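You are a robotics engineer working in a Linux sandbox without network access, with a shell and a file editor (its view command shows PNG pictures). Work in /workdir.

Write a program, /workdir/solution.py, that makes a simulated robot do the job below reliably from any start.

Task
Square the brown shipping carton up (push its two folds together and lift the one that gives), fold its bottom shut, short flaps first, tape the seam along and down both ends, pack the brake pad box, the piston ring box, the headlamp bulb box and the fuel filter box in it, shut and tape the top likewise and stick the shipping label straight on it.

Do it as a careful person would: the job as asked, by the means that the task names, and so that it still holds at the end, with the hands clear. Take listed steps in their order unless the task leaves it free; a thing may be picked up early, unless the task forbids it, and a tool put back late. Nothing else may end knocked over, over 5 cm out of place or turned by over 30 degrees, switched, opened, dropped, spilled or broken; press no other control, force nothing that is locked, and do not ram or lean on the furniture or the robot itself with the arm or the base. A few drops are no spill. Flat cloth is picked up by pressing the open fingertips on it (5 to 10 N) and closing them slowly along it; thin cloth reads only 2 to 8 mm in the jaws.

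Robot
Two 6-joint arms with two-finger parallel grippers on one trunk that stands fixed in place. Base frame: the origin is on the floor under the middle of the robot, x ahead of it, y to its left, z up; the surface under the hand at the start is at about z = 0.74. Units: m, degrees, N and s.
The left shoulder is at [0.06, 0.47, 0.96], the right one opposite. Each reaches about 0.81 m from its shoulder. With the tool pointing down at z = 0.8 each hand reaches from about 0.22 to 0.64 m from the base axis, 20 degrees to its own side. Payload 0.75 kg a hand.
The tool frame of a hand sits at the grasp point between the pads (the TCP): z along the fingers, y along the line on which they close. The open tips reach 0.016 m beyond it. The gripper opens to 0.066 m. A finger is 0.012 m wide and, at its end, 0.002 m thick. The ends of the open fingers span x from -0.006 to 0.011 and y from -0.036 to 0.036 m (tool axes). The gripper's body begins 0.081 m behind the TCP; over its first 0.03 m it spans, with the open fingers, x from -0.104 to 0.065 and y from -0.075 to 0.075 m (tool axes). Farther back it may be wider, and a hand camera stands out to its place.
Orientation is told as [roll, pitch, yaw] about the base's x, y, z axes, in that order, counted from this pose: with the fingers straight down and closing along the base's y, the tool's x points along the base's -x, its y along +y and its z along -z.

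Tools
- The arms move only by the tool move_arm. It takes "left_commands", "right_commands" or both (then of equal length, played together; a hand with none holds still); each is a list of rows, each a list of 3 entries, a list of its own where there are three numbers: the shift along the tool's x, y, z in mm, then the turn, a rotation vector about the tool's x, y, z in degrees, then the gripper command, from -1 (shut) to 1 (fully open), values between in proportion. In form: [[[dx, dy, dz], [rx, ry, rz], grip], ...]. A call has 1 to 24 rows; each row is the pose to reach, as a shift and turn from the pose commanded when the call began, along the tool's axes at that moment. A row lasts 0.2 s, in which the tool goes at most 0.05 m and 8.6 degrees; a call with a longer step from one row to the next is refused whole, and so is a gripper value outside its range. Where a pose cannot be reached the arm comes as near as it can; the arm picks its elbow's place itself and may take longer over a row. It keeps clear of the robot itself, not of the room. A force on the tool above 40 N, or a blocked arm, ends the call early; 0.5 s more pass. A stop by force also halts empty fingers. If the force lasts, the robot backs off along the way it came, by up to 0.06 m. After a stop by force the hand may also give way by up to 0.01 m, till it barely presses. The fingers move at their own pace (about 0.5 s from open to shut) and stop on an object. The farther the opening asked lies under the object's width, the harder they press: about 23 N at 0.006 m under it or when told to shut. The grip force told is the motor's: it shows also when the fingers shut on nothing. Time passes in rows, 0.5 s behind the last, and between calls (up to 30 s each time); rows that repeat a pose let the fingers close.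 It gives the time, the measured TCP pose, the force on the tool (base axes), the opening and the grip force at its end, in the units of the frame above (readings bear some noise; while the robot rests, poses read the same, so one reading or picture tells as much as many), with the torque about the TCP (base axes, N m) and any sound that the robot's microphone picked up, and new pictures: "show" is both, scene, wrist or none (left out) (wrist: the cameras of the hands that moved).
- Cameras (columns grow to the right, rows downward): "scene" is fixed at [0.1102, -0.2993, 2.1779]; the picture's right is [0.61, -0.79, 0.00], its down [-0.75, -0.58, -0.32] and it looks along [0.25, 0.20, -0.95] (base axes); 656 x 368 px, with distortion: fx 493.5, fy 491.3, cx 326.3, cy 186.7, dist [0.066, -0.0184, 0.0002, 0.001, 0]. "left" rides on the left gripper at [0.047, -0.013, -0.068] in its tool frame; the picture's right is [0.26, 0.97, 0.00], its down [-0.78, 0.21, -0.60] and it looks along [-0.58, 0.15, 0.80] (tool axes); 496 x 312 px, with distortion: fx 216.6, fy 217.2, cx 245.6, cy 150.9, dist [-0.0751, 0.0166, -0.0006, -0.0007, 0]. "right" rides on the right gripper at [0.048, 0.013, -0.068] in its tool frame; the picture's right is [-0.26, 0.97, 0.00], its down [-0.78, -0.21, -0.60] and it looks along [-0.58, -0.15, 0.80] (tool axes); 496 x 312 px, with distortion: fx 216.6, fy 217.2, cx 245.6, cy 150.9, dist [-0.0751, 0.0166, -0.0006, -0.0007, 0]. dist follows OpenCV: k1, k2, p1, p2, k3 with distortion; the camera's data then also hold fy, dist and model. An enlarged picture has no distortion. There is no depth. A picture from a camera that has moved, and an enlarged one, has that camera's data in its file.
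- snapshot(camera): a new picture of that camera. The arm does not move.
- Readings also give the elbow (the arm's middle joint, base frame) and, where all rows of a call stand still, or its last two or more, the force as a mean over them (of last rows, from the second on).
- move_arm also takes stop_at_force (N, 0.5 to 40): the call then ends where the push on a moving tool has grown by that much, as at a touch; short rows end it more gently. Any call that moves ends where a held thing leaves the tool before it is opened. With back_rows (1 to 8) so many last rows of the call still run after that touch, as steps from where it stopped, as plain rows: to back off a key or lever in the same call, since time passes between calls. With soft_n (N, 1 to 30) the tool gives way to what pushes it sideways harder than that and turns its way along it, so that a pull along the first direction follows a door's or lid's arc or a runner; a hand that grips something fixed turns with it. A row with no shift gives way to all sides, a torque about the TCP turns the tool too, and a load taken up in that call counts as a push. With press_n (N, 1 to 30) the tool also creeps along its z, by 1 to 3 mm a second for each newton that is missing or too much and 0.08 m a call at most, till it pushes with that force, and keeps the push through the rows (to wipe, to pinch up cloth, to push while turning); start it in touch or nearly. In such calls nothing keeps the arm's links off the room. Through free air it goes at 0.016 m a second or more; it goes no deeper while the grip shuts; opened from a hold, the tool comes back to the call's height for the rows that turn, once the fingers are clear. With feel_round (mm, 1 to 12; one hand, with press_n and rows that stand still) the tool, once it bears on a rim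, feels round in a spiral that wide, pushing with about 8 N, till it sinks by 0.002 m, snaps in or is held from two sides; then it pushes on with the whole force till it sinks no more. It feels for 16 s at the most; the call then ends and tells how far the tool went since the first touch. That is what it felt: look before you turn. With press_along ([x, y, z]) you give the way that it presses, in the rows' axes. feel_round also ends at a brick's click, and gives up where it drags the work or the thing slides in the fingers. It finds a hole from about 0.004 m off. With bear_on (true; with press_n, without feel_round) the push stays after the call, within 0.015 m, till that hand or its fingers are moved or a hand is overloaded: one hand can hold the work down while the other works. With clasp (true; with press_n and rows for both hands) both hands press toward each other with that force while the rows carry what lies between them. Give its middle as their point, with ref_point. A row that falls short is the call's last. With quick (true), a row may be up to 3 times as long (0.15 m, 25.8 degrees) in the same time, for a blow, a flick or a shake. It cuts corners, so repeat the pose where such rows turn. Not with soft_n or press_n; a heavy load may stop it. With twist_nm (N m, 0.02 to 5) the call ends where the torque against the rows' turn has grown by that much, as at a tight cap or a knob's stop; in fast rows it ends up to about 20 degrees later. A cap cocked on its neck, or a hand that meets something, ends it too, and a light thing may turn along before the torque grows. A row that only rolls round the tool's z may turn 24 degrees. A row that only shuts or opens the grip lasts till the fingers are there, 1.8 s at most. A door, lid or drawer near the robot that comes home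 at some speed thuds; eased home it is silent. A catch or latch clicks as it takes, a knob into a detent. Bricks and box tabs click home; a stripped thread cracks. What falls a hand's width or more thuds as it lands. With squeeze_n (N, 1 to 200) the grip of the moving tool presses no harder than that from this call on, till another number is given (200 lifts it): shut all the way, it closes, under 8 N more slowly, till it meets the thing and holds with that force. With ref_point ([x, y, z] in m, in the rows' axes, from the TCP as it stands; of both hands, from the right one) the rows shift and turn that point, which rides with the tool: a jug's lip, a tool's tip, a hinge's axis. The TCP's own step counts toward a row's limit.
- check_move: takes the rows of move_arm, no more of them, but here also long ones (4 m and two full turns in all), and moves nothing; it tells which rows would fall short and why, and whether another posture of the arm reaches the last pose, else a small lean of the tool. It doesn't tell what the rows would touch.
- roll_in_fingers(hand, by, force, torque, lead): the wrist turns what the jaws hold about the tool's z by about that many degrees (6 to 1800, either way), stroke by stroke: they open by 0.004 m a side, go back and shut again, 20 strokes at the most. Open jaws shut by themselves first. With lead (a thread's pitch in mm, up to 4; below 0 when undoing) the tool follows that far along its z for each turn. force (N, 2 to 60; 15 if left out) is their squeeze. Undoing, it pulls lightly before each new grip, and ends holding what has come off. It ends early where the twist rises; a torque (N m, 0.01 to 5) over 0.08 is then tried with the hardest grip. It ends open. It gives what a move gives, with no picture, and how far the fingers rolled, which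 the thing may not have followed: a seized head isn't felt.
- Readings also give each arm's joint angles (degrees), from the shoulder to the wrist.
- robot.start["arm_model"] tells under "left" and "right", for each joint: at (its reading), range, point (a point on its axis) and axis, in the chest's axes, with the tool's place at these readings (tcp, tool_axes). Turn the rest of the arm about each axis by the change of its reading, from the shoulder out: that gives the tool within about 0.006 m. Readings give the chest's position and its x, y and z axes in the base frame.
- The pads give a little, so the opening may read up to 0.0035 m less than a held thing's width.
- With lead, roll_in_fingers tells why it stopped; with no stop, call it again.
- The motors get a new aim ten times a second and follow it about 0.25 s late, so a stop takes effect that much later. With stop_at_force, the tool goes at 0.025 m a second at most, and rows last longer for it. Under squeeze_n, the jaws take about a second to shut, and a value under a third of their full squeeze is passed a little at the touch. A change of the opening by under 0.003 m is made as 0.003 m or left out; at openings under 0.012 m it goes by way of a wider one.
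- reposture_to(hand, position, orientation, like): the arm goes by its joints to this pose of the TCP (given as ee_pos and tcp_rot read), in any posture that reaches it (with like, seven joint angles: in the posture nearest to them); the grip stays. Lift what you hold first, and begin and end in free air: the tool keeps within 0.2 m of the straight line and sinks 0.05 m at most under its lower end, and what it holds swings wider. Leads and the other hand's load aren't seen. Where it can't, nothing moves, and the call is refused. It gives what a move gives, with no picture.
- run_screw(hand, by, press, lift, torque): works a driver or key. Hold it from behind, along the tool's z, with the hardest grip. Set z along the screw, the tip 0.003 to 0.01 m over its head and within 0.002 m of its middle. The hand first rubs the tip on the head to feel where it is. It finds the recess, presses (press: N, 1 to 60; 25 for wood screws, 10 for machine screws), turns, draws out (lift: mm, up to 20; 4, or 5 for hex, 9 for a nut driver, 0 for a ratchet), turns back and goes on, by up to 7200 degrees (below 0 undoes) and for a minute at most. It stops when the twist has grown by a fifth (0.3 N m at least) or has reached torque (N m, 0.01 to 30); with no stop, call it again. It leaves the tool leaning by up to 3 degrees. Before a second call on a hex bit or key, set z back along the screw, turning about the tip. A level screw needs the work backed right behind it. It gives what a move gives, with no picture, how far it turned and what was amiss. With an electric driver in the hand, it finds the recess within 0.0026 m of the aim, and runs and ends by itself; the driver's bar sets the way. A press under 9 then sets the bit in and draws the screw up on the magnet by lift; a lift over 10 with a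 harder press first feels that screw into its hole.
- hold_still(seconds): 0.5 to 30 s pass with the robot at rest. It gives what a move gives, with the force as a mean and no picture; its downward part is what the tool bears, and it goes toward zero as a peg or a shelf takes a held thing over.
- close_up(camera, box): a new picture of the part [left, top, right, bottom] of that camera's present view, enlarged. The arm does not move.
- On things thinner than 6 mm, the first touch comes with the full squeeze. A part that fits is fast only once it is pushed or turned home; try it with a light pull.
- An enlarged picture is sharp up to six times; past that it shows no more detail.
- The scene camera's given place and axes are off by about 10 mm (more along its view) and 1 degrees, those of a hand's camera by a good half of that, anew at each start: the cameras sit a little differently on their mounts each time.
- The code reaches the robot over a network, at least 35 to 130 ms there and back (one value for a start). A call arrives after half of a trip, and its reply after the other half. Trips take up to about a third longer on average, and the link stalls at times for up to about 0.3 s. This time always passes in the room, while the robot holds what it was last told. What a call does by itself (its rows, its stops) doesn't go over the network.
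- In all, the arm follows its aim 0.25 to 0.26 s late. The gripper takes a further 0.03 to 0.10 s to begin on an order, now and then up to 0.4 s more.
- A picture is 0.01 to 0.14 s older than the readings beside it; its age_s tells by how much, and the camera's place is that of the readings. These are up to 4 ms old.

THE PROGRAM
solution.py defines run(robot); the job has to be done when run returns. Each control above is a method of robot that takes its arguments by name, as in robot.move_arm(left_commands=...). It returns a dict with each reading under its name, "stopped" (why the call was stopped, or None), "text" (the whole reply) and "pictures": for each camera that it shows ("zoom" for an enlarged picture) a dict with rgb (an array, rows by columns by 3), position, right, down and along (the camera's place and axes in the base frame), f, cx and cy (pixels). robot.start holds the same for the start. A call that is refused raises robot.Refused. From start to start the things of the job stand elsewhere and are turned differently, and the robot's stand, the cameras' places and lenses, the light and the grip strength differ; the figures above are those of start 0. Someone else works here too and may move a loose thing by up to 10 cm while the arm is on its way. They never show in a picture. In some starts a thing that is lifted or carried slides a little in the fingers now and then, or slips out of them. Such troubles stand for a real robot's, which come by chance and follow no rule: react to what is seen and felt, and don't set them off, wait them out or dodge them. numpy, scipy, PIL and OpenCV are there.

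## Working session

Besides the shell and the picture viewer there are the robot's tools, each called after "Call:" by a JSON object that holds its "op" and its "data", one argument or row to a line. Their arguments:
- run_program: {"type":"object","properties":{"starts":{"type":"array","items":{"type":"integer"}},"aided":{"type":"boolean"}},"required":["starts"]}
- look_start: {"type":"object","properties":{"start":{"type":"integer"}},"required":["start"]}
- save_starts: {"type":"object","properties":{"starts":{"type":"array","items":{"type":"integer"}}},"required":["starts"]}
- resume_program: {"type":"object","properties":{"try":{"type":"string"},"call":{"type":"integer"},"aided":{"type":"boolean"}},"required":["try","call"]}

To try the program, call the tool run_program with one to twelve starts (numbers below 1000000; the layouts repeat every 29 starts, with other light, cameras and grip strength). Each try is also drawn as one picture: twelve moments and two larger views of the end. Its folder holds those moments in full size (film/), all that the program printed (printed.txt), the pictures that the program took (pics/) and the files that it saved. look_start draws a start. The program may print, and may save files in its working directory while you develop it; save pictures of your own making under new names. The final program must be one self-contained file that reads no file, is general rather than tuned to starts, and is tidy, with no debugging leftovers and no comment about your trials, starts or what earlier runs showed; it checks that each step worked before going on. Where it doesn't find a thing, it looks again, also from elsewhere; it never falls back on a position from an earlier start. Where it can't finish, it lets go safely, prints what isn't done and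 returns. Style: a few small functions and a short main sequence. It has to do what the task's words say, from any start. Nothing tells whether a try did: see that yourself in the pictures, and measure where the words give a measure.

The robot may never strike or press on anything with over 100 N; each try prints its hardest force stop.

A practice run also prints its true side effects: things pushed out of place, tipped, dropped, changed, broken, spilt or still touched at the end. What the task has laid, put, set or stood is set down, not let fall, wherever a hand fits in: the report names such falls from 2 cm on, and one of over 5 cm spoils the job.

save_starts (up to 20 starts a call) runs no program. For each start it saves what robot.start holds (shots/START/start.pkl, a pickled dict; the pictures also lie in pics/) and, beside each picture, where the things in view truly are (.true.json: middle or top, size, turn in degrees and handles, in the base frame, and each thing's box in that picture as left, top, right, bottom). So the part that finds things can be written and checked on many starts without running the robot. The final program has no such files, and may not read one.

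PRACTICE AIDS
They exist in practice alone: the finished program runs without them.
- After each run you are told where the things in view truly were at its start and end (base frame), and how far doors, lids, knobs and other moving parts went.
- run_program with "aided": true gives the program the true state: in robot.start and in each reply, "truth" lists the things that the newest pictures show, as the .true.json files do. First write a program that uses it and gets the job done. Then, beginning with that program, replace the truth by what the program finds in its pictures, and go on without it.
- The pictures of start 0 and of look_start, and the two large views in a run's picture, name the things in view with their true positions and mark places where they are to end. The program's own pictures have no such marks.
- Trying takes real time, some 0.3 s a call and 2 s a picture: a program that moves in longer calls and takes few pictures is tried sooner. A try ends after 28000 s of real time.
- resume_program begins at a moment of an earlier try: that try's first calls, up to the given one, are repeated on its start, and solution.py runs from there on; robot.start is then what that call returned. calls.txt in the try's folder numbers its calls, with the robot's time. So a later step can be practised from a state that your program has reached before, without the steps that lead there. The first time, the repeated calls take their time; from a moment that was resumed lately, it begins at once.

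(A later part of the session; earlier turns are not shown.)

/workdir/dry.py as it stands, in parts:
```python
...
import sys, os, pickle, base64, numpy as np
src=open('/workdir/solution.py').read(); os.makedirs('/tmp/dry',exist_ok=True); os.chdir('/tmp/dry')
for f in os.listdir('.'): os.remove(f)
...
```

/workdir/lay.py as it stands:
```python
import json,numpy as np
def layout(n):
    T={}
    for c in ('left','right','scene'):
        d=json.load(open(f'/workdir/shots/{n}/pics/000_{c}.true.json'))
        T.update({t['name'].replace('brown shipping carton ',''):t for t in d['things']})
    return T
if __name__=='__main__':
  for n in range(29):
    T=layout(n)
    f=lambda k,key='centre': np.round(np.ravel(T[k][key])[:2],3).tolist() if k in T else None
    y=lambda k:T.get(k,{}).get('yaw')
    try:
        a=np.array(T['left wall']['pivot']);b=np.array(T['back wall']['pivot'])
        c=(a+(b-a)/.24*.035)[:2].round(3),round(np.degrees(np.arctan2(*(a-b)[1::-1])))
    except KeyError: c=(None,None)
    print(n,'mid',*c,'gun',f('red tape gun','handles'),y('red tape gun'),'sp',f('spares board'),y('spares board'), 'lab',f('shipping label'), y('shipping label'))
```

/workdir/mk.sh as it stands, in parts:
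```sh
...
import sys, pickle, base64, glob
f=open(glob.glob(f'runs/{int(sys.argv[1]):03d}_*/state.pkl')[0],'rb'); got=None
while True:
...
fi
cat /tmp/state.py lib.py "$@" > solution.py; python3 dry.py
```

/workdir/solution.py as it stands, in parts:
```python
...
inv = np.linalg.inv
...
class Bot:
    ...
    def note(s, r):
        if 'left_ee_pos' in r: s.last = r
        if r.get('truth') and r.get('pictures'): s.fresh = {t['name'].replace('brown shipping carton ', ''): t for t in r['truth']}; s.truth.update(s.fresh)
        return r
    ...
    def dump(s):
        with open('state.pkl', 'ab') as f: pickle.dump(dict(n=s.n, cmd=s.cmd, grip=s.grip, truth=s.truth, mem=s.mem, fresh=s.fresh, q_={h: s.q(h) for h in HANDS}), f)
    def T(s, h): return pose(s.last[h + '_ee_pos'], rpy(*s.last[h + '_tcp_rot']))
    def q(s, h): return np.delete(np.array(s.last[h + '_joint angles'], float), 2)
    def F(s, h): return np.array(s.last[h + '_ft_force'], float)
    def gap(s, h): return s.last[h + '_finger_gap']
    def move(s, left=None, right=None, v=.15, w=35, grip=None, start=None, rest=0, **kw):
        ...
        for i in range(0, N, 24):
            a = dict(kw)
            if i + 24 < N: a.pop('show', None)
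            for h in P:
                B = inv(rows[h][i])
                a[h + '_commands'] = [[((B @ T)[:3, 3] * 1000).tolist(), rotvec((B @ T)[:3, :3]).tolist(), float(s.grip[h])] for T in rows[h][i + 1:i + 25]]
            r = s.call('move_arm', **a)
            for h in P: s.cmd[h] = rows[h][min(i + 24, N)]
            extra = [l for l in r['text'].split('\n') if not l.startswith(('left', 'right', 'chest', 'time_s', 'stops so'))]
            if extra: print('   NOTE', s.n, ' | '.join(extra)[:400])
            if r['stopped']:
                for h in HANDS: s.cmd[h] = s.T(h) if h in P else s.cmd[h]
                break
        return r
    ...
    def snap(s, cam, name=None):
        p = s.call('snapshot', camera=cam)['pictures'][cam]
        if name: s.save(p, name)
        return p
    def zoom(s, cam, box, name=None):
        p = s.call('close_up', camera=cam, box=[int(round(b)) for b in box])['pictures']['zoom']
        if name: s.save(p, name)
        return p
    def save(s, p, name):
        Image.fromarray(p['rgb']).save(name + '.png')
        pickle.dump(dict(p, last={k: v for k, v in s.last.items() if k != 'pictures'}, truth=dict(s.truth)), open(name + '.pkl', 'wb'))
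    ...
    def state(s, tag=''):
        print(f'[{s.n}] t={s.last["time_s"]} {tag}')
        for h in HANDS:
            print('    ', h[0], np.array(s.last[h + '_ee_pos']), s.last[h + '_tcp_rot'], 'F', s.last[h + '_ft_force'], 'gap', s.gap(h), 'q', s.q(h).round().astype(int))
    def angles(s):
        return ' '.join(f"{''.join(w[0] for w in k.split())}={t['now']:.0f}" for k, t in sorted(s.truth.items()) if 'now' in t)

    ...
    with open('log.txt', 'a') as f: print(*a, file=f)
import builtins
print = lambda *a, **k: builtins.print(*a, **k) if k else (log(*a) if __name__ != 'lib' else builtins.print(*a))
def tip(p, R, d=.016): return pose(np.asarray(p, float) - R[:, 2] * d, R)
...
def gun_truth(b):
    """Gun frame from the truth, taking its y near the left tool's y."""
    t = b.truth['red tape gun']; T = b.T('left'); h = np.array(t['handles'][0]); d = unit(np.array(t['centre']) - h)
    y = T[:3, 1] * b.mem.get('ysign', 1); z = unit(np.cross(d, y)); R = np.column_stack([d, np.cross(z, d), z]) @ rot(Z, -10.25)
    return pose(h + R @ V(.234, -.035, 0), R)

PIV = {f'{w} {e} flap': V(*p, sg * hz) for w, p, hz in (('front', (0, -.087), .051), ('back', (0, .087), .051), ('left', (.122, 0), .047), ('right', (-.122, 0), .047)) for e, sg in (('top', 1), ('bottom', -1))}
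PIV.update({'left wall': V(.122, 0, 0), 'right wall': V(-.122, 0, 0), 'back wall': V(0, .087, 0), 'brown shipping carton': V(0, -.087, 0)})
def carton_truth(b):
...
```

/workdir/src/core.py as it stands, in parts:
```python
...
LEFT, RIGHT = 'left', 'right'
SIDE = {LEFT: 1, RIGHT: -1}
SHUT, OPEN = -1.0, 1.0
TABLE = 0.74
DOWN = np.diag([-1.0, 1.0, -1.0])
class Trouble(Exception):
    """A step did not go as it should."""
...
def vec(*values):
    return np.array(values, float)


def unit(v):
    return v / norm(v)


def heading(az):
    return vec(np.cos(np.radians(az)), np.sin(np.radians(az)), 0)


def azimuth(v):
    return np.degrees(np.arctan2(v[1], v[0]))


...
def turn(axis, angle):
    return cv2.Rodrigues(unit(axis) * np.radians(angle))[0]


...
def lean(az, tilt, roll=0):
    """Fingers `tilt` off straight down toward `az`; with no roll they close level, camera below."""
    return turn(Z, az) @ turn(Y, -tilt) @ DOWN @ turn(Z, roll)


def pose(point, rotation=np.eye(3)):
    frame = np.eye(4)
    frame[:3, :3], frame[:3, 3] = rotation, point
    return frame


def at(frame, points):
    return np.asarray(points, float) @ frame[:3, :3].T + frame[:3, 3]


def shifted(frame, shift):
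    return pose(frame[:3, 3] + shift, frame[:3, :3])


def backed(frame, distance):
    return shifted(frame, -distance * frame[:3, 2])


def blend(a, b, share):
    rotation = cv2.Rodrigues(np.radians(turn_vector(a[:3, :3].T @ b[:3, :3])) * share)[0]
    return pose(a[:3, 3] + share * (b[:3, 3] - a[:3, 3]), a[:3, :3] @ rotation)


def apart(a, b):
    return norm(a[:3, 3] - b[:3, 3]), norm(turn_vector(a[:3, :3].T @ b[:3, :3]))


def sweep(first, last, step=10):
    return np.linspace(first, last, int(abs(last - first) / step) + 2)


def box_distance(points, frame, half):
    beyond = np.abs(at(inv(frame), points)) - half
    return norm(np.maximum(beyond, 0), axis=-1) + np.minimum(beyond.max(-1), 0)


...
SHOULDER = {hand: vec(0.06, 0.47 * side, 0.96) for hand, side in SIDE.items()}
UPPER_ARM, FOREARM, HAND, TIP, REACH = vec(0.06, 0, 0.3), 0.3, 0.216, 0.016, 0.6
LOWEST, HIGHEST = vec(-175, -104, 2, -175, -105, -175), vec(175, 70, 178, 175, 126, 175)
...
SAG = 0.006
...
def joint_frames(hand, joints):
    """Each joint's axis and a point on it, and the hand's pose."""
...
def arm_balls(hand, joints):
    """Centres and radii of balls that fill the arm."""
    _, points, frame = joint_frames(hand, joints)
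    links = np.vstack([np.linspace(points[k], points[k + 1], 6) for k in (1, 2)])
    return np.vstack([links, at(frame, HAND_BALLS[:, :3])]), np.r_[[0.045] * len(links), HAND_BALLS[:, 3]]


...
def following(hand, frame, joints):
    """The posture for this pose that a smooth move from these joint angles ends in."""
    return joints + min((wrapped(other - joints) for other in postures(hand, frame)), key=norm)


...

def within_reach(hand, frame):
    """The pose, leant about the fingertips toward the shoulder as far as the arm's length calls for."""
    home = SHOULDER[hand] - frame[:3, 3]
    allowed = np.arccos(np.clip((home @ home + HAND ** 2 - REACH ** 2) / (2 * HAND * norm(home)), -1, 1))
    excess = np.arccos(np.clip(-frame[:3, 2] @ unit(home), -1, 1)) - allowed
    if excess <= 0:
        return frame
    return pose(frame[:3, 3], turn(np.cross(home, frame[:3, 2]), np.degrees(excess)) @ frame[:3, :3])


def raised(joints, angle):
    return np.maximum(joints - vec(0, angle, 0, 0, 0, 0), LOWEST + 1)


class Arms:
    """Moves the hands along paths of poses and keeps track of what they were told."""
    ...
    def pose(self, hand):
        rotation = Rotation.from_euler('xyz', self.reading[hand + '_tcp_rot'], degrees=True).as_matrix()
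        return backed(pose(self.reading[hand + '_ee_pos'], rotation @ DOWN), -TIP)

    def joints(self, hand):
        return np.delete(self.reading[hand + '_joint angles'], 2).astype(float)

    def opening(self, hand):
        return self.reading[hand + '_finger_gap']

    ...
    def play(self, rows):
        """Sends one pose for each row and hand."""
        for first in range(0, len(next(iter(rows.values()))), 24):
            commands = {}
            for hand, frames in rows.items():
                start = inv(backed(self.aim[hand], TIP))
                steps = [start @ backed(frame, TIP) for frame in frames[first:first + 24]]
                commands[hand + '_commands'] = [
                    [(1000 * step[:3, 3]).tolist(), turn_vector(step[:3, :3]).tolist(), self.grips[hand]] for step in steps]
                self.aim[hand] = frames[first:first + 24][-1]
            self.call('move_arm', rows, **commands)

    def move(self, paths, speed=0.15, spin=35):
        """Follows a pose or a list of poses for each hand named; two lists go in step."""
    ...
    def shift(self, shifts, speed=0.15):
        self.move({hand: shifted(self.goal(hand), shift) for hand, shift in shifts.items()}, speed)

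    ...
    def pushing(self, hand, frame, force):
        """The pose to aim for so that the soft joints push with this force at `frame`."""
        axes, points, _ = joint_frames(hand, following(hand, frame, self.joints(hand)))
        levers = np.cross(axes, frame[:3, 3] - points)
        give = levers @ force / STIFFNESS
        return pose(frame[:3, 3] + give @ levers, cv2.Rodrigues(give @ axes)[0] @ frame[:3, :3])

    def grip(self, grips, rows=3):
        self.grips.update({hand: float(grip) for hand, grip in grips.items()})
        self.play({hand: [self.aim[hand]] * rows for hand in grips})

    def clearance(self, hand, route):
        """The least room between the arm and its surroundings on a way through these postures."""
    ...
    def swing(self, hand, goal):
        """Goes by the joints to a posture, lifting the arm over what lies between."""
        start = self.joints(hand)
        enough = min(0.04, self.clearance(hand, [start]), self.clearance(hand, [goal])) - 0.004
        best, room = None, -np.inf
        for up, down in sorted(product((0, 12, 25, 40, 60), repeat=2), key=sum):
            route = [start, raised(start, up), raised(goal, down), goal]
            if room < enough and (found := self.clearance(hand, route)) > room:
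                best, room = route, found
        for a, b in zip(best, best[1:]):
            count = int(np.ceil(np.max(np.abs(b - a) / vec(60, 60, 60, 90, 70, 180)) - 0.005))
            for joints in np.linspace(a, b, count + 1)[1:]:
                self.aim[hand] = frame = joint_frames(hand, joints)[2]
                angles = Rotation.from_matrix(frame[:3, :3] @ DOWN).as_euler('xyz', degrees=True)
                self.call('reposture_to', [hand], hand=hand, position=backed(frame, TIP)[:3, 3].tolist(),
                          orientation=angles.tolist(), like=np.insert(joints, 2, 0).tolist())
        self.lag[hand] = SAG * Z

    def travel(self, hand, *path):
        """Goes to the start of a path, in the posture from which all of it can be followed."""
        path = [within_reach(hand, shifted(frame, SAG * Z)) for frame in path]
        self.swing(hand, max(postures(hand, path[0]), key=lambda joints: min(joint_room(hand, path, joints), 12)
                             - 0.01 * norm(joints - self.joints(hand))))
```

```bash
cd /workdir/src && cat > things.py <<'E'


# ---------------------------------------------------------------- the things

# For each flap: the way out from the carton's middle, and the hinge's distance and height from it.
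NEAR, FAR, RIGHT_FLAP, LEFT_FLAP = range(4)
HINGES = ((-X, 0.122, 0.047), (X, 0.122, 0.047), (-Y, 0.087, 0.051), (Y, 0.087, 0.051))
FLAP, FACE, FLOOR = 0.086, 0.053, -0.045
BOARD = TABLE + 0.009
GOODS = {'headlamp bulb box': vec(0.078, 0.04, 0.04), 'fuel filter box': vec(0.088, 0.038, 0.038),
         'brake pad box': vec(0.085, 0.052, 0.03), 'piston ring box': vec(0.075, 0.055, 0.022)}
# The gun's frame lies in its roller, with x from the handle to the roller and z up when it lies on its side.
GUN_HANDLE = vec(-0.234, 0.035, 0)


@dataclass(frozen=True)
class Carton:
    """The carton, with the end that is worked on up or, when it lies, toward the robot."""
    x: float
    y: float
    az: float
    shear: float = 90
    lying: bool = False
    based: bool = False  # whether the other end is shut
    flaps: tuple = (0, 0, 0, 0)

    @property
    def level(self):
        """The frame in its middle with x along the seam and z up."""
        height = 0.004 + 0.085 * np.sin(np.radians(self.shear)) if self.lying else FACE if self.based else 0.137
        return pose(vec(self.x, self.y, TABLE + height), turn(Z, self.az))

    @property
    def frame(self):
        """The frame in its middle with x along the seam and z toward the end that is worked on."""
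        return self.level @ pose(0 * Z, turn(X, -90 * self.lying))

    def point(self, along, across, up):
        return at(self.level, (along, across, up))

    def on_flap(self, flap, angle, radius):
        out, distance, height = HINGES[flap]
        angle = np.radians(angle)
        return at(self.frame, out * (distance - radius * np.sin(angle)) + Z * (height + radius * np.cos(angle)))

    def bounds(self):
        skew, spread = np.radians(self.shear), FLAP * np.sin(np.radians(max(0, -min(self.flaps))))
        top = FACE + (0 if min(self.flaps) > 85 else FLAP)
        bottom = FACE + (0 if self.based else FLAP)
        return (backed(self.frame, (bottom - top) / 2),
                vec(0.124 + 0.085 * abs(np.cos(skew)), 0.004 + 0.085 * np.sin(skew) + spread, (top + bottom) / 2))
E
cat > job.py <<'E'


# ---------------------------------------------------------------- the job

class Job:
    """The robot and what is known of its things."""

    def __init__(self, robot):
        self.arms, self.sight = Arms(robot), Sight(robot)
        self.carton = self.place = self.gun_home = self.label = None
        self.arms.obstacles = {'table and boards': (pose(vec(0, 0, TABLE)), vec(2, 2, 0.07)),
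                               'stand': (pose(vec(-0.1, 0, TABLE)), vec(0.27, 0.6, 0.1)),
                               'back of the table': (pose(vec(0.9, 0, TABLE)), vec(0.2, 1, 0.25))}

    def clear_view(self, frame, half, hands=SIDE):
        """Swings arms aside until they hide nothing of this box from the scene camera."""
        points = at(frame, half * np.array(list(product((-1, 0, 1), repeat=3))))
        for hand in hands:
            now = self.arms.joints(hand)
            choices = [raised(now, up) - vec(out, 0, 0, 0, 0, 0) for out in range(0, int(now[0]) + 80, 12) for up in (0, 15, 35)]
            choices = [now] + [joints for joints in choices if self.arms.clearance(hand, [joints]) > 0.04]
            self.arms.swing(hand, min(choices, key=lambda joints: self.sight.hidden(points, *arm_balls(hand, joints)).sum()))

    def expect(self, **changes):
        self.carton = replace(self.carton, **changes)
        self.arms.obstacles['carton'] = self.carton.bounds()

    def look(self, hands=SIDE):
        """Measures the carton anew."""
        frame, half = self.carton.bounds()
        self.clear_view(frame, half + 0.01, hands)
        self.carton = self.sight.carton(self.carton)
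        self.expect()
        return self.carton


def until(done, action, what, tries=3):
    """Repeats an action until its check passes."""
    for _ in range(tries):
        if done():
            return
        try:
            action()
        except Trouble as trouble:
            print(f'Trying again to {what}: {trouble}')
    if not done():
        raise Trouble(f'could not {what}')


def work_place(gun):
    """A place on the table beside the tape board that both arms reach, side on to the left shoulder."""
    handle = at(gun, GUN_HANDLE)
    places = [vec(x, y, 0.96) for x in np.arange(max(0.35, handle[0] - 0.015), 0.5, 0.005)
              for y in handle[1] - np.arange(0.235, 0.37, 0.005)]
    best = min(places, key=lambda place: 3 * abs(norm(place - SHOULDER[LEFT]) - 0.555) + 2 * abs(place[0] - 0.39))
    return dict(x=best[0], y=best[1], az=max(36, azimuth(best - SHOULDER[LEFT]) + 95))


def survey(job):
    job.clear_view(pose(vec(0.47, 0.1, TABLE)), vec(0.15, 0.45, 0.02))
    job.carton, job.gun_home, job.label = job.sight.flat_carton(), job.sight.gun(), job.sight.label()
    job.place = work_place(job.gun_home)
    job.expect()


def open_out(job):
    """Pushes the two folds together, lifts the right one and takes it past square, since the card springs back."""
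    arms, carton = job.arms, job.carton
    along, start = heading(carton.az), min(carton.shear, 80)
    first_fold = vec(carton.x, carton.y, TABLE) + along * (0.124 + 0.085 * np.cos(np.radians(carton.shear)))

    def left_fold(shear):
        return first_fold - along * 0.13 * np.diff(np.interp((start, shear), (10, 70), (0, 1)))

    def wall(shear):
        return Z * np.sin(np.radians(shear)) - along * np.cos(np.radians(shear))

    def left(shear, push=0.0):
        frame = pose(left_fold(shear), lean(carton.az + 180, np.interp(shear, (35, 75), (10, 47)), -90))
        return arms.pushing(LEFT, frame, -push * along - 3 * Z) if push else frame

    def right(shear, radius=0.172, sink=0.0, push=0 * Z):
        tool = lean(carton.az, np.interp(shear, (0, 40), (30, 50)))
        point = left_fold(shear) - 0.246 * along + radius * wall(shear) + 0.004 * Z - (0.015 - sink) * tool[:, 0]
        return arms.pushing(RIGHT, pose(point, tool @ turn(Z, 90)), push)

    arms.grip({LEFT: SHUT, RIGHT: -0.1}, 1)
    ready = {LEFT: shifted(left(start), 0.01 * along + 0.008 * Z), RIGHT: shifted(right(start), -0.012 * along + 0.002 * Z)}
    arms.travel(LEFT, shifted(ready[LEFT], 0.08 * Z), left(95))
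    arms.travel(RIGHT, shifted(ready[RIGHT], 0.08 * Z), right(95), right(140))
    arms.reach(ready)
    arms.shift({LEFT: -0.011 * Z, RIGHT: -0.003 * Z}, 0.04)
    rise = [(shear, np.interp(shear, (5, 15, 25, 55), (22, 16, 11, 4.5))) for shear in (start, *sweep(start, 92, 8))]
    arms.move({LEFT: [left(shear, push) for shear, push in rise],
               RIGHT: [right(shear, push=push * along) for shear, push in rise]}, 0.05, 15)
    arms.move({RIGHT: right(92, 0.15, push=-6 * Z)}, 0.04)
    arms.move({LEFT: [shifted(left(95), 0.03 * along + 0.02 * Z), shifted(left(95), 0.16 * along + 0.14 * Z)]})
    arms.move({RIGHT: [right(shear, 0.152, push=-7 * wall(shear)) for shear in (*sweep(95, 145), *sweep(135, 100))]}, 0.05)
    arms.move({RIGHT: [right(88, 0.165), right(75, 0.19), shifted(right(75, 0.19), 0.04 * Z - 0.03 * along)]}, 0.05)
    middle = left_fold(90) - 0.124 * along
    job.expect(x=middle[0], y=middle[1], shear=90)


def square_up(job):
    until(lambda: abs(job.look().shear - 90) < 7, lambda: open_out(job), 'square the carton up')


def turn_up(job):
    """Pinches a short flap of the lying carton and stands it at the work place, that end up."""
    arms, carton = job.arms, job.carton
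    goal = replace(carton, lying=False, **job.place)
    pinch = pose(carton.on_flap(NEAR, carton.flaps[NEAR], FLAP - 0.03))
    pinch = inv(carton.frame) @ pose(pinch[:3, 3] + 0.02 * Z, lean(carton.az - 90, 45))
    lifted, above = shifted(carton.frame, 0.06 * Z), shifted(goal.frame, 0.04 * Z)
    way = [shifted(blend(lifted, above, share), 0.045 * np.sin(np.pi * share) * Z) @ pinch for share in np.linspace(0, 1, 9)]
    arms.grip({RIGHT: 0.4}, 1)
    arms.travel(RIGHT, backed(carton.frame @ pinch, 0.08), *way)
    arms.reach({RIGHT: backed(carton.frame @ pinch, 0.055)})
    arms.reach({RIGHT: carton.frame @ pinch}, 0.08)
    arms.grip({RIGHT: SHUT})
    arms.move({RIGHT: way}, 0.1, 30)
    arms.move({RIGHT: shifted(goal.frame @ pinch, 0.003 * Z)}, 0.04)
    arms.grip({RIGHT: 0.2})
    arms.move({RIGHT: backed(arms.goal(RIGHT), 0.08)})
    job.expect(lying=False, **job.place)


def stand_up(job):
    until(lambda: not job.look().lying, lambda: turn_up(job), 'stand the carton up')


def on_long_flaps(carton, angle, radius=0.06):
    return {LEFT: pose(carton.on_flap(LEFT_FLAP, angle, radius), lean(carton.az - 90, 30, 0)),
            RIGHT: pose(carton.on_flap(RIGHT_FLAP, angle, radius), lean(carton.az + 35, 45, 0))}


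def together(steps):
    return {hand: [step[hand] for step in steps] for hand in SIDE}


def lifted(frames, height):
    return {hand: shifted(frame, height * Z) for hand, frame in frames.items()}


def sweep_flaps(job, steps, grip, lift=0.07):
    """Lowers both hands to the first of these pairs of poses and takes them through the rest."""
    arms = job.arms
    arms.grip({LEFT: grip, RIGHT: grip}, 1)
    for hand, path in together(steps).items():
        arms.travel(hand, shifted(path[0], lift * Z), *path)
    arms.reach(steps[0])
    arms.move(together(steps[1:]), 0.08)


def bend_out(job):
    """Bends both long flaps outward, to make room for a hand between them."""
    carton = job.carton
    start = max(carton.flaps[2:]) + 25
    sweep_flaps(job, [on_long_flaps(carton, angle, 0.055) for angle in sweep(start, -50)], SHUT)
    job.arms.move(together([on_long_flaps(carton, -20, 0.07), lifted(on_long_flaps(carton, 0, 0.07), 0.06)]), 0.1)
    job.expect(flaps=(*carton.flaps[:2], -22, -22))


def spread(job):
    until(lambda: max(job.look().flaps[2:]) < -12, lambda: bend_out(job), 'spread the long flaps')


def bend_in(job):
    """Pushes both short flaps in at once, so that the carton stays put, and on until they spring back level."""
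    carton = job.carton

    def hands(angle, radius=0.055):
        tilt = np.interp(angle, (90, 160), (12, 4))
        return {LEFT: pose(carton.on_flap(FAR, angle, radius), lean(carton.az + 180, tilt)),
                RIGHT: pose(carton.on_flap(NEAR, angle, radius), lean(carton.az, tilt))}

    sweep_flaps(job, [hands(angle) for angle in sweep(min(carton.flaps[:2]) - 25, 150)], 0.4)
    job.arms.move(together([hands(120), hands(90), lifted(hands(90), 0.13)]), 0.1)
    job.expect(flaps=(90, 90, *carton.flaps[2:]))


def fold_short_flaps(job):
    until(lambda: min(job.look().flaps[:2]) > 85, lambda: bend_in(job), 'fold the short flaps')


STEPS = (survey, square_up, stand_up, spread, fold_short_flaps)
E
cat > dev.py <<'E'


# ================================================================ development shim (not in the final program)
import pickle, base64, builtins, traceback, time
from PIL import Image
np.set_printoptions(precision=3, suppress=True, linewidth=220)
TRUTH, FRESH, DEV = {}, {}, dict(n=0, step='', shots=0)
def log(*a):
    with open('log.txt', 'a') as f: builtins.print(*a, file=f)
print = log

class Spy:
    """Wraps the robot: counts calls, keeps the truth, saves pictures."""
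    def __init__(s, robot): s.robot, s.start, s.Refused = robot, robot.start, robot.Refused; s.note(robot.start)
    def note(s, r):
        if 'left_ee_pos' in r: DEV['last'] = {k: v for k, v in r.items() if k != 'pictures'}
        if r.get('truth') and r.get('pictures'):
            FRESH.clear(); FRESH.update({t['name'].replace('brown shipping carton ', ''): t for t in r['truth']}); TRUTH.update(FRESH)
        return r
    def __getattr__(s, name):
        def f(**k):
            DEV['n'] += 1
            try: r = s.note(getattr(s.robot, name)(**k))
            except s.Refused as e: log('   REFUSED', DEV['n'], name, str(e)[:300]); raise
            extra = [l for l in r.get('text', '').split('\n') if not l.startswith(('left', 'right', 'chest', 'time_s', 'stops so')) and l.strip()]
            if extra and name not in ('snapshot', 'close_up') and not all(l.startswith('heard') for l in extra) or extra and DEV['step'] in VERBOSE and name == 'move_arm': log('   NOTE', DEV['n'], ' | '.join(extra)[:300])
            return r
        return f

def native():
    """Carton from the truth: frame (x to left wall, y to back wall, z to top), shear, flap angles."""
    s = TRUTH['left wall']['now']
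    for k in ('right wall', 'left wall'):
        if k in FRESH: s = FRESH[k]['now']
    e = vec(-np.cos(np.radians(s)), np.sin(np.radians(s)), 0); o = vec(e[1], -e[0], 0)
    mid = {'left': .12 * X + .002 * o, 'right': -.12 * X - .002 * o, 'back': .085 * e + .002 * Y, 'front': -.085 * e - .002 * Y}
    A, B = [], []
    for src in (FRESH, TRUTH):
        for w, p in mid.items():
            if w + ' wall' in src: A.append(p); B.append(src[w + ' wall']['centre'])
            for end, sg in (('top', 1), ('bottom', -1)):
                if f'{w} {end} flap' in src: A.append(p + sg * Z * (.047 if w in ('left', 'right') else .051)); B.append(src[f'{w} {end} flap']['pivot'])
        if len(A) >= 4: break
    A, B = np.array(A), np.array(B)
    R = Rotation.align_vectors(B - B.mean(0), A - A.mean(0))[0].as_matrix()
    return pose(B.mean(0) - R @ A.mean(0), R), s

def true_carton(based):
    N, s = native(); end = 'top' if based else 'bottom'
    lying = abs(N[2, 2]) < .7
    up = N[:3, 2] * (1 if based else -1)
    if not lying and up[2] < 0: end = 'bottom' if based else 'top'; up = -up
    sx = 1 if N[:3, 0] @ heading(60) > 0 else -1
    x = N[:3, 0] * sx; sy = 1 if np.cross(up, x) @ N[:3, 1] > 0 else -1
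    names = ('right', 'left')[::sx] + ('front', 'back')[::sy]
    fl = tuple(TRUTH.get(f'{w} {end} flap', {}).get('now', 0) for w in names)
    DEV['tilt'] = round(np.degrees(np.arcsin(abs(N[2, 2])) if lying else np.arccos(min(1, abs(N[2, 2])))), 1); DEV['z'] = N[2, 3].round(3)
    return Carton(N[0, 3], N[1, 3], azimuth(x), s if sx * sy < 0 else 180 - s, lying, based and end == 'top', fl)

def true_gun(y=Y):
    t = TRUTH['red tape gun']; h = np.array(t['handles'][0]); d = unit(np.array(t['centre']) - h)
    z = unit(np.cross(d, y)); R = np.column_stack([d, np.cross(z, d), z]) @ turn(Z, -10.25)
    return pose(h - R @ GUN_HANDLE, R)

def show(c): return f'({c.x:.3f},{c.y:.3f},{DEV.get("z")}) az {c.az:.0f} sh {c.shear:.0f} {"lying" if c.lying else "up"} tilt {DEV.get("tilt")} fl {np.round(c.flaps).astype(int)}'

class TruthSight:
    def __init__(s, robot): s.robot = robot; s.view = robot.snapshot(camera='scene')['pictures']['scene']
    def hidden(s, points, centres, radii):
        eye = s.view['position']; d = points - eye; L = norm(d, axis=1); d /= L[:, None]
        t = np.clip(d @ (centres - eye).T, 0, L[:, None])
        return (norm(eye + d[:, None] * t[..., None] - centres, axis=-1) < radii + .02).any(1)
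    def shot(s, tag, centre=None, size=.3):
        p = s.robot.snapshot(camera='scene')['pictures']['scene']; fresh = dict(FRESH); out = dict(scene=p)
        if centre is not None and SAVE:
            d = centre - p['position']; u = vec(d @ p['right'], d @ p['down']) / (d @ p['along']) * p['f'] + (p['cx'], p['cy']); r = size / norm(d) * p['f']
            H, W = p['rgb'].shape[:2]
            out['zoom'] = s.robot.close_up(camera='scene', box=[int(max(0, u[0] - r)), int(max(0, u[1] - r * .75)), int(min(W, u[0] + r)), int(min(H, u[1] + r * .75))])['pictures']['zoom']
            FRESH.update(fresh)
        if SAVE:
            name = f'{DEV["n"]:04d}_{DEV["step"]}_{tag}'; Image.fromarray(out.get('zoom', p)['rgb']).save(name + '.png')
            pickle.dump(dict(out, truth=dict(TRUTH), fresh=dict(FRESH), last=DEV['last']), open(name + '.pkl', 'wb'))
    def carton(s, guess):
        s.shot('carton', guess.level[:3, 3]); c = true_carton(guess.based); log(DEV['n'], 'look', show(c)); return c
    def flat_carton(s): s.shot('flat'); return true_carton(False)
    def gun(s): s.shot('gun'); return true_gun()
    def label(s):
        t = TRUTH['shipping label']; return pose(t['centre'], turn(Z, t['yaw'] + 90))
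if 'Sight' not in globals() or USE_TRUTH: Sight = TruthSight

def probe(arms, tag=''):
    job = DEV['job']
    if 'DRY' in globals(): return
    arms.robot.snapshot(camera='scene'); c = true_carton(job.carton.based); S = inv(c.level); r = arms.reading
    hands = [f'{h[0].upper()} {(at(S, arms.pose(h)[:3, 3]) * 1000).round().astype(int)} F{(S[:3, :3] @ r[h + "_ft_force"]).round().astype(int)} g{arms.opening(h) * 1000:.0f}' for h in SIDE]
    log(' ', DEV['n'], tag, *hands, show(c), *([DEV['extra'](arms, c)] if DEV.get('extra') else []))

_play = Arms.play
def play(s, rows):
    if DEV['step'] not in VERBOSE or 'DRY' in globals(): return _play(s, rows)
    n = len(next(iter(rows.values())))
    for k in range(0, n, CHUNK):
        try: _play(s, {h: f[k:k + CHUNK] for h, f in rows.items()})
        finally:
            if not DEV.get('quiet'): probe(s)
Arms.play = play
_reach = Arms.reach
def reach(s, *a, **k):
    DEV['quiet'] = True
    try: _reach(s, *a, **k)
    finally: DEV['quiet'] = False
    if DEV['step'] in VERBOSE: probe(s, 'reached')
Arms.reach = reach

def run(robot):
    robot = Spy(robot); job = DEV['job'] = Job(robot); first = 0
    if 'STATE' in globals():
        st = pickle.loads(base64.b64decode(STATE)); first = st['k']; DEV['n'] += st['n']
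        job.__dict__.update(st['job']); job.arms.__dict__.update(st['arms']); TRUTH.update({**st['truth'], **TRUTH})
        if job.carton: job.carton = Carton(**job.carton)
        if 'sight' in st and not USE_TRUTH: job.sight.__dict__.update(st['sight'])
    for k, step in list(enumerate(STEPS + (None,)))[first:]:
        j = {a: b for a, b in job.__dict__.items() if a not in ('arms', 'sight')}
        if job.carton: j['carton'] = dict(job.carton.__dict__)
        with open('state.pkl', 'ab') as f: pickle.dump(dict(k=k, n=DEV['n'], job=j, truth=dict(TRUTH), q={h: job.arms.joints(h) for h in SIDE}, arms={a: b for a, b in job.arms.__dict__.items() if a not in ('robot', 'reading')}, sight={a: b for a, b in job.sight.__dict__.items() if a not in ('robot', 'arms', 'view')}), f)
        if step is None or k > LAST: break
        DEV['step'] = step.__name__; log(f'== {k} {step.__name__} call {DEV["n"]} t={job.arms.reading["time_s"]}')
        try: step(job)
        except Exception: log(traceback.format_exc()[-700:]); break
    log('== end call', DEV['n'], 't', job.arms.reading['time_s'])
E
cd .. && cat > b.py <<'E'
#!/usr/bin/env python3
"""Builds solution.py for development: b.py [-r RUN[:START] STEP] [-l LAST] [-v step,step] [-c CHUNK] [-s] [-p] [-x extra.py]"""
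import argparse, glob, pickle, base64, os
a = argparse.ArgumentParser(); a.add_argument('-r', nargs=2); a.add_argument('-l', type=int, default=99); a.add_argument('-v', default=''); a.add_argument('-c', type=int, default=24)
a.add_argument('-s', action='store_true'); a.add_argument('-p', action='store_true'); a.add_argument('-x'); a.add_argument('-o', default='solution.py'); a = a.parse_args()
R = lambda f: open('/workdir/src/' + f).read() if os.path.exists('/workdir/src/' + f) else ''
head = f'\nVERBOSE, CHUNK, LAST, SAVE, USE_TRUTH = {a.v.split(",")!r}, {a.c}, {a.l}, {a.s}, {not a.p}\n'
if a.r:
    d = glob.glob(f'/workdir/runs/{int(a.r[0]):03d}_*')[0]; f = open(d + '/state.pkl', 'rb'); got = None
    while True:
        try: s = pickle.load(f)
        except EOFError: break
        if s['k'] == int(a.r[1]): got = s
    head += 'STATE = ' + repr(base64.b64encode(pickle.dumps(got))) + '\n'; print('resume', os.path.basename(d), 'call', got['n'])
open('/workdir/' + a.o, 'w').write(R('core.py') + R('things.py') + R('see.py') + R('job.py') + head + R('dev.py') + (open(a.x).read() if a.x else ''))
E
cat > dry2.py <<'E'
"""Kinematic dry run of solution.py on layouts: dry2.py [layouts]. Reports reach, joint limits, leans forced by reach, near collisions."""
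import sys, os, pickle, numpy as np
sys.path.insert(0, '/workdir'); from lay import layout
src = open('/workdir/solution.py').read(); os.makedirs('/tmp/dry', exist_ok=True); os.chdir('/tmp/dry')
def one(n):
    g = {'__name__': 'builtins', 'DRY': True}; exec(src, g); g.pop('STATE', None); globals().update({k: v for k, v in g.items() if not k.startswith('__') and k not in ('print', 'run')})
    s0 = pickle.load(open(f'/workdir/shots/{n}/start.pkl', 'rb')); T = layout(n); W = {}
    lab = T['shipping label']; L = pose(vec(*lab['centre']), turn(Z, lab['yaw'] + 90)); H = pose(vec(*at(L, (-.155, -.164, 0))[:2], .778), L[:3, :3])
    a, b = np.array(T['left wall']['pivot']), np.array(T['back wall']['pivot']); m = a + (b - a) / .24 * .035
    things = {'stand': (pose(vec(-.1, 0, .74)), vec(.26, .6, .093)), 'table': (pose(vec(.6, 0, .7)), vec(.4, 1, .03)), 'feeder': (shifted(L, vec(.012, 0, -.04)), vec(.045, .045, .036)), 'leaflet': (pose(vec(H[0, 3] + .45, m[1], .8)), vec(.06, .22, .2)),
              'gun': (H @ pose(vec(.13, .026, 0)), vec(.054, .054, .029)), 'handle': (H @ pose(vec(.1, -.005, 0)), vec(.15, .03, .02))}
    for k in GOODS:
        if k in T: things[k[:6]] = (pose(T[k]['centre'], turn(Z, T[k]['yaw'])), GOODS[k] / 2)
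    def warn(kind, v):
        k = (DEV['step'], kind); W[k] = max(W.get(k, -1e9), v)
    class Fake:
        class Refused(Exception): pass
        def __init__(s):
            s.q = {h: np.delete(s0[h + '_joint angles'], 2) for h in SIDE}; s.T = {h: joint_frames(h, s.q[h])[2] for h in SIDE}; s.t = 0; s.start = s.reply()
        def reply(s):
            r = dict(stopped=None, text='', time_s=round(s.t), pictures=dict(s0['pictures']))
            for h in SIDE:
                r[h + '_ee_pos'] = backed(s.T[h], TIP)[:3, 3] - SAG * Z; r[h + '_tcp_rot'] = Rotation.from_matrix(s.T[h][:3, :3] @ DOWN).as_euler('xyz', degrees=True)
                r[h + '_ft_force'] = r[h + '_torque'] = [0, 0, 0]; r[h + '_finger_gap'] = .004; r[h + '_joint angles'] = np.insert(s.q[h], 2, 0)
            return r
        def check(s, h, q):
            over = np.maximum(q - HIGHEST, LOWEST - q)
            if over.max() > -2: warn(f'{h[0]} limit q{over.argmax()}', over.max())
            c, r = arm_balls(h, q); keep = np.ones(len(r), bool); keep[[14, 17]] = False; c = c - SAG * Z
            for k, box in things.items():
                if k in DEV.get('ignore', ()): continue
                d = (box_distance(c, *box) - r)[keep].min()
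                if d < .005: warn(f'{h[0]} hits {k}', -d * 1000)
            o = LEFT if h == RIGHT else RIGHT; c2, r2 = arm_balls(o, s.q[o]); d = (norm(c[:, None] - c2, axis=-1) - r2 - r[:, None])[keep][:, keep].min()
            if d < .005: warn('arms touch', -d * 1000)
        def move_arm(s, **k):
            P = {h: [backed(backed(s.T[h], TIP) @ pose(np.array(r[0]) / 1000, Rotation.from_rotvec(r[1], degrees=True).as_matrix()), -TIP) for r in k[h + '_commands']] for h in SIDE if h + '_commands' in k}
            n = len(next(iter(P.values())))
            for i in range(n):
                for h in P:
                    d = apart(backed(s.T[h], TIP), backed(P[h][i], TIP))
                    if d[0] > .05 or d[1] > 8.6: warn('row too long', d[1])
                    q = following(h, P[h][i], s.q[h]); j = np.abs(q - s.q[h]).max()
                    if j > 30: warn(f'{h[0]} jump', j)
                    s.q[h], s.T[h] = q, P[h][i]
                for h in P: s.check(h, s.q[h])
            s.t += .2 * n + .5
            return s.reply()
        def reposture_to(s, hand, position, orientation, like):
            q = np.delete(like, 2)
            for u in np.linspace(s.q[hand], q, 8): s.check(hand, u)
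            s.t += 1 + np.abs(q - s.q[hand]).max() / 50; s.q[hand] = q; s.T[hand] = joint_frames(hand, q)[2]
            return s.reply()
        def __getattr__(s, n): return lambda **k: s.reply()
    class Believe(TruthSight):
        def shot(s, *a, **k): pass
        def carton(s, guess): return guess
        def flat_carton(s): return Carton(m[0], m[1], azimuth(a - b), 2, True)
        def gun(s): return H @ pose(-GUN_HANDLE)
        def label(s): return L
    if os.path.exists('/workdir/dryhooks.py'): exec(open('/workdir/dryhooks.py').read(), dict(globals(), **locals()))
    wr = g['within_reach']
    def within(h, f):
        o = wr(h, f); d = apart(o, f)[1]
        if d > 3 and sys._getframe(2).f_code.co_name != 'travel' and sys._getframe(1).f_code.co_name != 'travel': warn(f'{h[0]} leans', d)
        return o
    out = []
    g.update(Sight=Believe, within_reach=within, log=lambda *a: out.append(' '.join(map(str, a))), print=lambda *a: out.append('PRINT ' + ' '.join(map(str, a))))
    g['pickle'] = type('P', (), dict(dump=staticmethod(lambda *a: None)))
    g['run'](Fake()); job = DEV['job']
    print(n, {k: round(v, 3) for k, v in job.place.items()}, out[-1][3:], *[l for l in out if not l.startswith('==')][:3])
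    steps = {}
    for (st, kind), v in W.items(): steps.setdefault(st, []).append(f'{kind} {v:.0f}')
    if steps: print('    ', ' | '.join(f'{st}: ' + ', '.join(v) for st, v in steps.items()))
import sys as _s; _s.modules.setdefault('builtins', __builtins__)
for n in map(int, sys.argv[1:] or range(29)): one(n)
E
chmod +x b.py && ./b.py && time python3 dry2.py 0 15 25 27 21 22
```

```text
0 {'x': np.float64(0.39), 'y': np.float64(0.023), 'az': np.float64(41.437)} end call 50 t 95
     square_up: l hits handle -5, l hits table -3 | fold_short_flaps: l leans 11, arms touch 34
15 {'x': np.float64(0.39), 'y': np.float64(-0.039), 'az': np.float64(37.962)} end call 62 t 122
     square_up: r jump 180, r limit q0 56, r limit q4 48, r hits piston -4, l hits table -4 | fold_short_flaps: l leans 23, arms touch 30
25 {'x': np.float64(0.43), 'y': np.float64(0.005), 'az': np.float64(43.477)} end call 49 t 95
     square_up: r hits brake  11, l hits table -2 | fold_short_flaps: l leans 20, arms touch 32
27 {'x': np.float64(0.435), 'y': np.float64(0.063), 'az': np.float64(47.657)} end call 51 t 96
     square_up: l hits handle 14, r hits brake  5, l hits table -3 | fold_short_flaps: l leans 11, arms touch 34, r leans 7
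21 {'x': np.float64(0.39), 'y': np.float64(0.025), 'az': np.float64(41.56)} end call 49 t 92
     square_up: l hits table -2 | fold_short_flaps: l leans 11, arms touch 34
22 {'x': np.float64(0.39), 'y': np.float64(0.047), 'az': np.float64(42.942)} end call 48 t 93
     square_up: l hits handle 6, l hits gun -3, l hits table -4 | fold_short_flaps: arms touch 34, l leans 7
real	0m14.549s
user	0m14.374s
sys	0m0.135s
```

```bash
cd /workdir && python3 - <<'E'
from lay import layout
for n in (25,27,15):
    T=layout(n); print(n,[(k[:6],T[k]['centre'][:2],T[k]['yaw']) for k in T if k.endswith('box')], T['back wall']['pivot'])
E
sed -i 's/k = (DEV\[.step.\], kind); W\[k\]/os.environ.get("V") and __import__("builtins").print(DEV["n"], kind, round(v), Fake.me.q); k = (DEV["step"], kind); W[k]/; s/s.t = 0; s.start = s.reply()/s.t = 0; s.start = s.reply(); Fake.me = s/' dry2.py; V=1 python3 dry2.py 15 | grep -v table | head -12;  V=1 python3 dry2.py 25 | grep brake | head -5
```

```text
25 [('brake ', [0.453, -0.349], -9.0), ('piston', [0.445, -0.448], -2.0), ('headla', [0.603, -0.361], -4.0), ('fuel f', [0.595, -0.46], -7.0)] [0.442, -0.288, 0.75]
27 [('brake ', [0.511, -0.202], -38.0), ('piston', [0.455, -0.285], -31.0), ('headla', [0.635, -0.287], -33.0), ('fuel f', [0.578, -0.37], -36.0)] [0.481, -0.096, 0.75]
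15 [('brake ', [0.449, -0.461], -91.0), ('piston', [0.349, -0.467], -84.0), ('headla', [0.458, -0.611], -86.0), ('fuel f', [0.358, -0.617], -89.0)] [0.359, -0.354, 0.75]
6 r jump 180 {'left': array([ 67. ,  22.8,  15.5,  -0. , 107.9,  66.6]), 'right': array([-50.6, -85.7, 103.4,   0.1,  92.9,  21.3])}
6 r limit q0 56 {'left': array([ 67. ,  22.8,  15.5,  -0. , 107.9,  66.6]), 'right': array([-230.6  ,  -27.845,  103.4  ,   -0.931,  173.844,  200.369])}
9 r limit q0 56 {'left': array([52.553, 28.555, 91.029,  7.19 , 52.398, 51.186]), 'right': array([-230.6  ,  -27.845,  103.4  ,   -0.931,  173.844,  200.369])}
9 r limit q4 48 {'left': array([52.553, 28.555, 91.029,  7.19 , 52.398, 51.186]), 'right': array([-230.6  ,  -27.845,  103.4  ,   -0.931,  173.844,  200.369])}
9 r limit q4 48 {'left': array([52.553, 28.555, 91.029,  7.19 , 52.398, 51.186]), 'right': array([-230.6  ,  -27.845,  103.4  ,   -0.931,  173.844,  200.369])}
9 r limit q4 48 {'left': array([52.553, 28.555, 91.029,  7.19 , 52.398, 51.186]), 'right': array([-230.6  ,  -27.845,  103.4  ,   -0.931,  173.844,  200.369])}
9 r limit q4 48 {'left': array([52.553, 28.555, 91.029,  7.19 , 52.398, 51.186]), 'right': array([-230.6  ,  -27.845,  103.4  ,   -0.931,  173.844,  200.369])}
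9 r limit q4 48 {'left': array([52.553, 28.555, 91.029,  7.19 , 52.398, 51.186]), 'right': array([-230.6  ,  -27.845,  103.4  ,   -0.931,  173.844,  200.369])}
9 r limit q4 48 {'left': array([52.553, 28.555, 91.029,  7.19 , 52.398, 51.186]), 'right': array([-230.6  ,  -27.845,  103.4  ,   -0.931,  173.844,  200.369])}
9 r limit q4 48 {'left': array([52.553, 28.555, 91.029,  7.19 , 52.398, 51.186]), 'right': array([-230.6  ,  -27.845,  103.4  ,   -0.931,  173.844,  200.369])}
10 r limit q4 48 {'left': array([52.553, 28.555, 91.029,  7.19 , 52.398, 51.186]), 'right': array([-174.   ,  -27.845,  103.4  ,   -0.931,  173.844,  200.369])}
10 r limit q4 42 {'left': array([52.553, 28.555, 91.029,  7.19 , 52.398, 51.186]), 'right': array([-174.   ,  -27.845,  103.4  ,   -0.931,  173.844,  200.369])}
8 r hits brake  8 {'left': array([34.433, 49.442, 68.974, 10.539, 57.376, 22.119]), 'right': array([ 10.51 ,  28.975, 114.96 ,  52.301,  38.385, -25.258])}
9 r hits brake  9 {'left': array([34.433, 50.028, 68.99 , 10.611, 56.784, 21.988]), 'right': array([ 10.51 ,  29.209, 114.951,  52.527,  38.248, -25.545])}
9 r hits brake  11 {'left': array([34.433, 50.625, 68.984, 10.683, 56.204, 21.857]), 'right': array([ 10.51 ,  29.444, 114.94 ,  52.753,  38.113, -25.833])}
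10 r hits brake  10 {'left': array([35.274, 50.645, 68.805, 11.291, 56.181, 21.95 ]), 'right': array([ 11.228,  29.424, 114.828,  53.154,  38.167, -25.697])}
10 r hits brake  9 {'left': array([36.113, 50.694, 68.573, 11.893, 56.173, 22.05 ]), 'right': array([ 11.946,  29.412, 114.699,  53.549,  38.223, -25.554])}
```

```bash
cd /workdir && python3 - <<'E'
import re
p='src/core.py'; s=open(p).read()
s=s.replace('''    return np.maximum(joints - vec(0, angle, 0, 0, 0, 0), LOWEST + 1)
''','''    """The posture lifted at the shoulder, but not so far that the wrist comes over it."""
    wrist = turn(Y, joints[1]) @ (UPPER_ARM + turn(Y, joints[2]) @ Z * FOREARM)
    return joints - vec(0, np.clip(np.degrees(np.arctan2(wrist[0], wrist[2])) - 25, 0, angle), 0, 0, 0, 0)
''')
open(p,'w').write(s)
p='src/job.py'; s=open(p).read()
old=s[s.index("    def hands(angle, radius=0.055):"):s.index("    sweep_flaps(job, [hands(angle) for")]
s=s.replace(old,'''    def hands(angle):
        tilt = np.interp(angle, (110, 165), (22, 4))
        return {LEFT: pose(carton.on_flap(FAR, angle, 0.055, 0.008), lean(carton.az + 180, tilt, 180)),
                RIGHT: pose(carton.on_flap(NEAR, angle, 0.055, 0.013), lean(carton.az, tilt))}

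''').replace("min(carton.flaps[:2]) - 25, 150)","min(carton.flaps[:2]) - 15, 170)")
open(p,'w').write(s)
p='src/things.py'; s=open(p).read()
old=s[s.index("    def on_flap"):s.index("    def bounds")]
s=s.replace(old,'''    def on_flap(self, flap, angle, radius, off=0.0):
        """A point this far from a flap's hinge and `off` its outer face, were it folded by this angle."""
        out, distance, height = HINGES[flap]
        along, across = (turn(np.cross(out, Z), angle) @ vector for vector in (Z, out))
        return at(self.frame, distance * out + height * Z + radius * along + off * across)

''')
open(p,'w').write(s)
E
sed -i 's/{k: round(v, 3) for/{k: round(float(v), 3) for/' dry2.py
./b.py -v square_up,stand_up,spread,fold_short_flaps -c 12 -s && python3 dry2.py 0 15 25 27
```

```text
0 {'x': 0.39, 'y': 0.023, 'az': 41.437} end call 50 t 95
     square_up: l hits handle -5, l hits table -3 | fold_short_flaps: l leans 12
15 {'x': 0.39, 'y': -0.039, 'az': 37.962} end call 59 t 114
     square_up: r hits piston -4, l hits table -4 | fold_short_flaps: l leans 24
25 {'x': 0.43, 'y': 0.005, 'az': 43.477} end call 49 t 94
     square_up: r hits brake  11, l hits table -2 | fold_short_flaps: l leans 21
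27 {'x': 0.435, 'y': 0.063, 'az': 47.657} end call 51 t 95
     square_up: l hits handle 14, r hits brake  5, l hits table -3 | fold_short_flaps: l leans 12
```

Call:
{"op": "run_program", "data": {
  "starts": [0],
  "aided": true
}}

```text
start 0: the program ran to its end; ended at 46 s after 57 calls; force stops 0; side effects: none; picture: runs/052_start0/film.png
truly, at the start (base frame, m): brake pad box middle [0.385, -0.308, 0.764], turned -11.0 degrees; brown shipping carton inside top [0.425, 0.125, 0.828], turned -90.0 degrees; piston ring box middle [0.372, -0.407, 0.76], turned -4.0 degrees; headlamp bulb box middle [0.534, -0.327, 0.769], turned -6.0 degrees; fuel filter box middle [0.521, -0.426, 0.768], turned -9.0 degrees; shipping label middle [0.555, 0.522, 0.824], turned -90.0 degrees; brown shipping carton left bottom flap middle [0.38, 0.16, 0.749], turned to 0.0 degrees (shut 90.0, open 0.0); brown shipping carton front bottom flap middle [0.376, 0.125, 0.742], turned to 0.0 degrees (shut 90.0, open 0.0); brown shipping carton left wall middle [0.47, 0.16, 0.749], turned to 2.0 degrees (shut 90.0, open 0.0); brown shipping carton back bottom flap middle [0.376, -0.045, 0.752], turned to 0.0 degrees (shut 90.0, open 0.0); brown shipping carton back wall middle [0.47, -0.045, 0.752], turned to 178.0 degrees (shut 90.0, open 0.0); brown shipping carton left top flap middle [0.56, 0.16, 0.749], turned to 0.0 degrees (shut 90.0, open 0.0); brown shipping carton front top flap middle [0.564, 0.125, 0.742], turned to 0.0 degrees (shut 90.0, open 0.0); brown shipping carton back top flap middle [0.564, -0.045, 0.752], turned to 0.0 degrees (shut 90.0, open 0.0); spares board middle [0.463, -0.368, 0.75], turned -97.0 degrees; red tape gun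 middle [0.494, 0.375, 0.778], turned 0.0 degrees
truly, at the end (base frame, m): brake pad box middle [0.385, -0.308, 0.764], turned -11.0 degrees; brown shipping carton inside top [0.494, 0.139, 0.829], turned -98.0 degrees; piston ring box middle [0.372, -0.407, 0.76], turned -4.0 degrees; headlamp bulb box middle [0.534, -0.327, 0.769], turned -6.0 degrees; shipping label middle [0.555, 0.522, 0.824], turned -90.0 degrees; brown shipping carton left wall middle [0.542, 0.168, 0.749], turned to 2.0 degrees (shut 90.0, open 0.0); red tape gun middle [0.494, 0.375, 0.778], turned 0.0 degrees; brown shipping carton left top flap middle [0.632, 0.156, 0.748], turned to 0.4 degrees (shut 90.0, open 0.0); brown shipping carton left bottom flap middle [0.453, 0.18, 0.748], turned to 0.4 degrees (shut 90.0, open 0.0); brown shipping carton front top flap middle [0.631, 0.121, 0.742], turned to -0.0 degrees (shut 90.0, open 0.0); brown shipping carton front bottom flap middle [0.445, 0.145, 0.742], turned to -0.0 degrees (shut 90.0, open 0.0); tape board middle [0.495, 0.44, 0.75], turned -90.0 degrees; label feeder middle [0.581, 0.522, 0.786], turned -90.0 degrees; brown shipping carton back wall middle [0.515, -0.035, 0.752], turned to 178.0 degrees (shut 90.0, open 0.0); brown shipping carton back top flap middle [0.608, -0.048, 0.751], turned to 0.3 degrees (shut 90.0, open 0.0); brown shipping carton back bottom flap middle [0.422, -0.023, 0.752], turned to 0.1 degrees (shut 90.0, open 0.0)
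truly, parts that move: brown shipping carton left bottom flap turns from 90 (shut) to 0 (open) degrees: 0 at the start, 0 to 0.4 on the way, 0.4 at the end; brown shipping carton front bottom flap turns from 90 (shut) to 0 (open) degrees: 0 at the start, 0 to 0 on the way, -0 at the end; brown shipping carton left wall turns from 90 (shut) to 0 (open) degrees: 2 at the start, 2 to 2.1 on the way, 2 at the end; brown shipping carton back bottom flap turns from 90 (shut) to 0 (open) degrees: 0 at the start, 0 to 0.3 on the way, 0.1 at the end; brown shipping carton back wall turns from 90 (shut) to 0 (open) degrees: 178 at the start, 177.9 to 178 on the way, 178 at the end; brown shipping carton left top flap turns from 90 (shut) to 0 (open) degrees: 0 at the start, 0 to 0.4 on the way, 0.4 at the end; brown shipping carton front top flap turns from 90 (shut) to 0 (open) degrees: 0 at the start, 0 to 0 on the way, -0 at the end; brown shipping carton back top flap turns from 90 (shut) to 0 (open) degrees: 0 at the start, 0 to 0.3 on the way, 0.3 at the end
```

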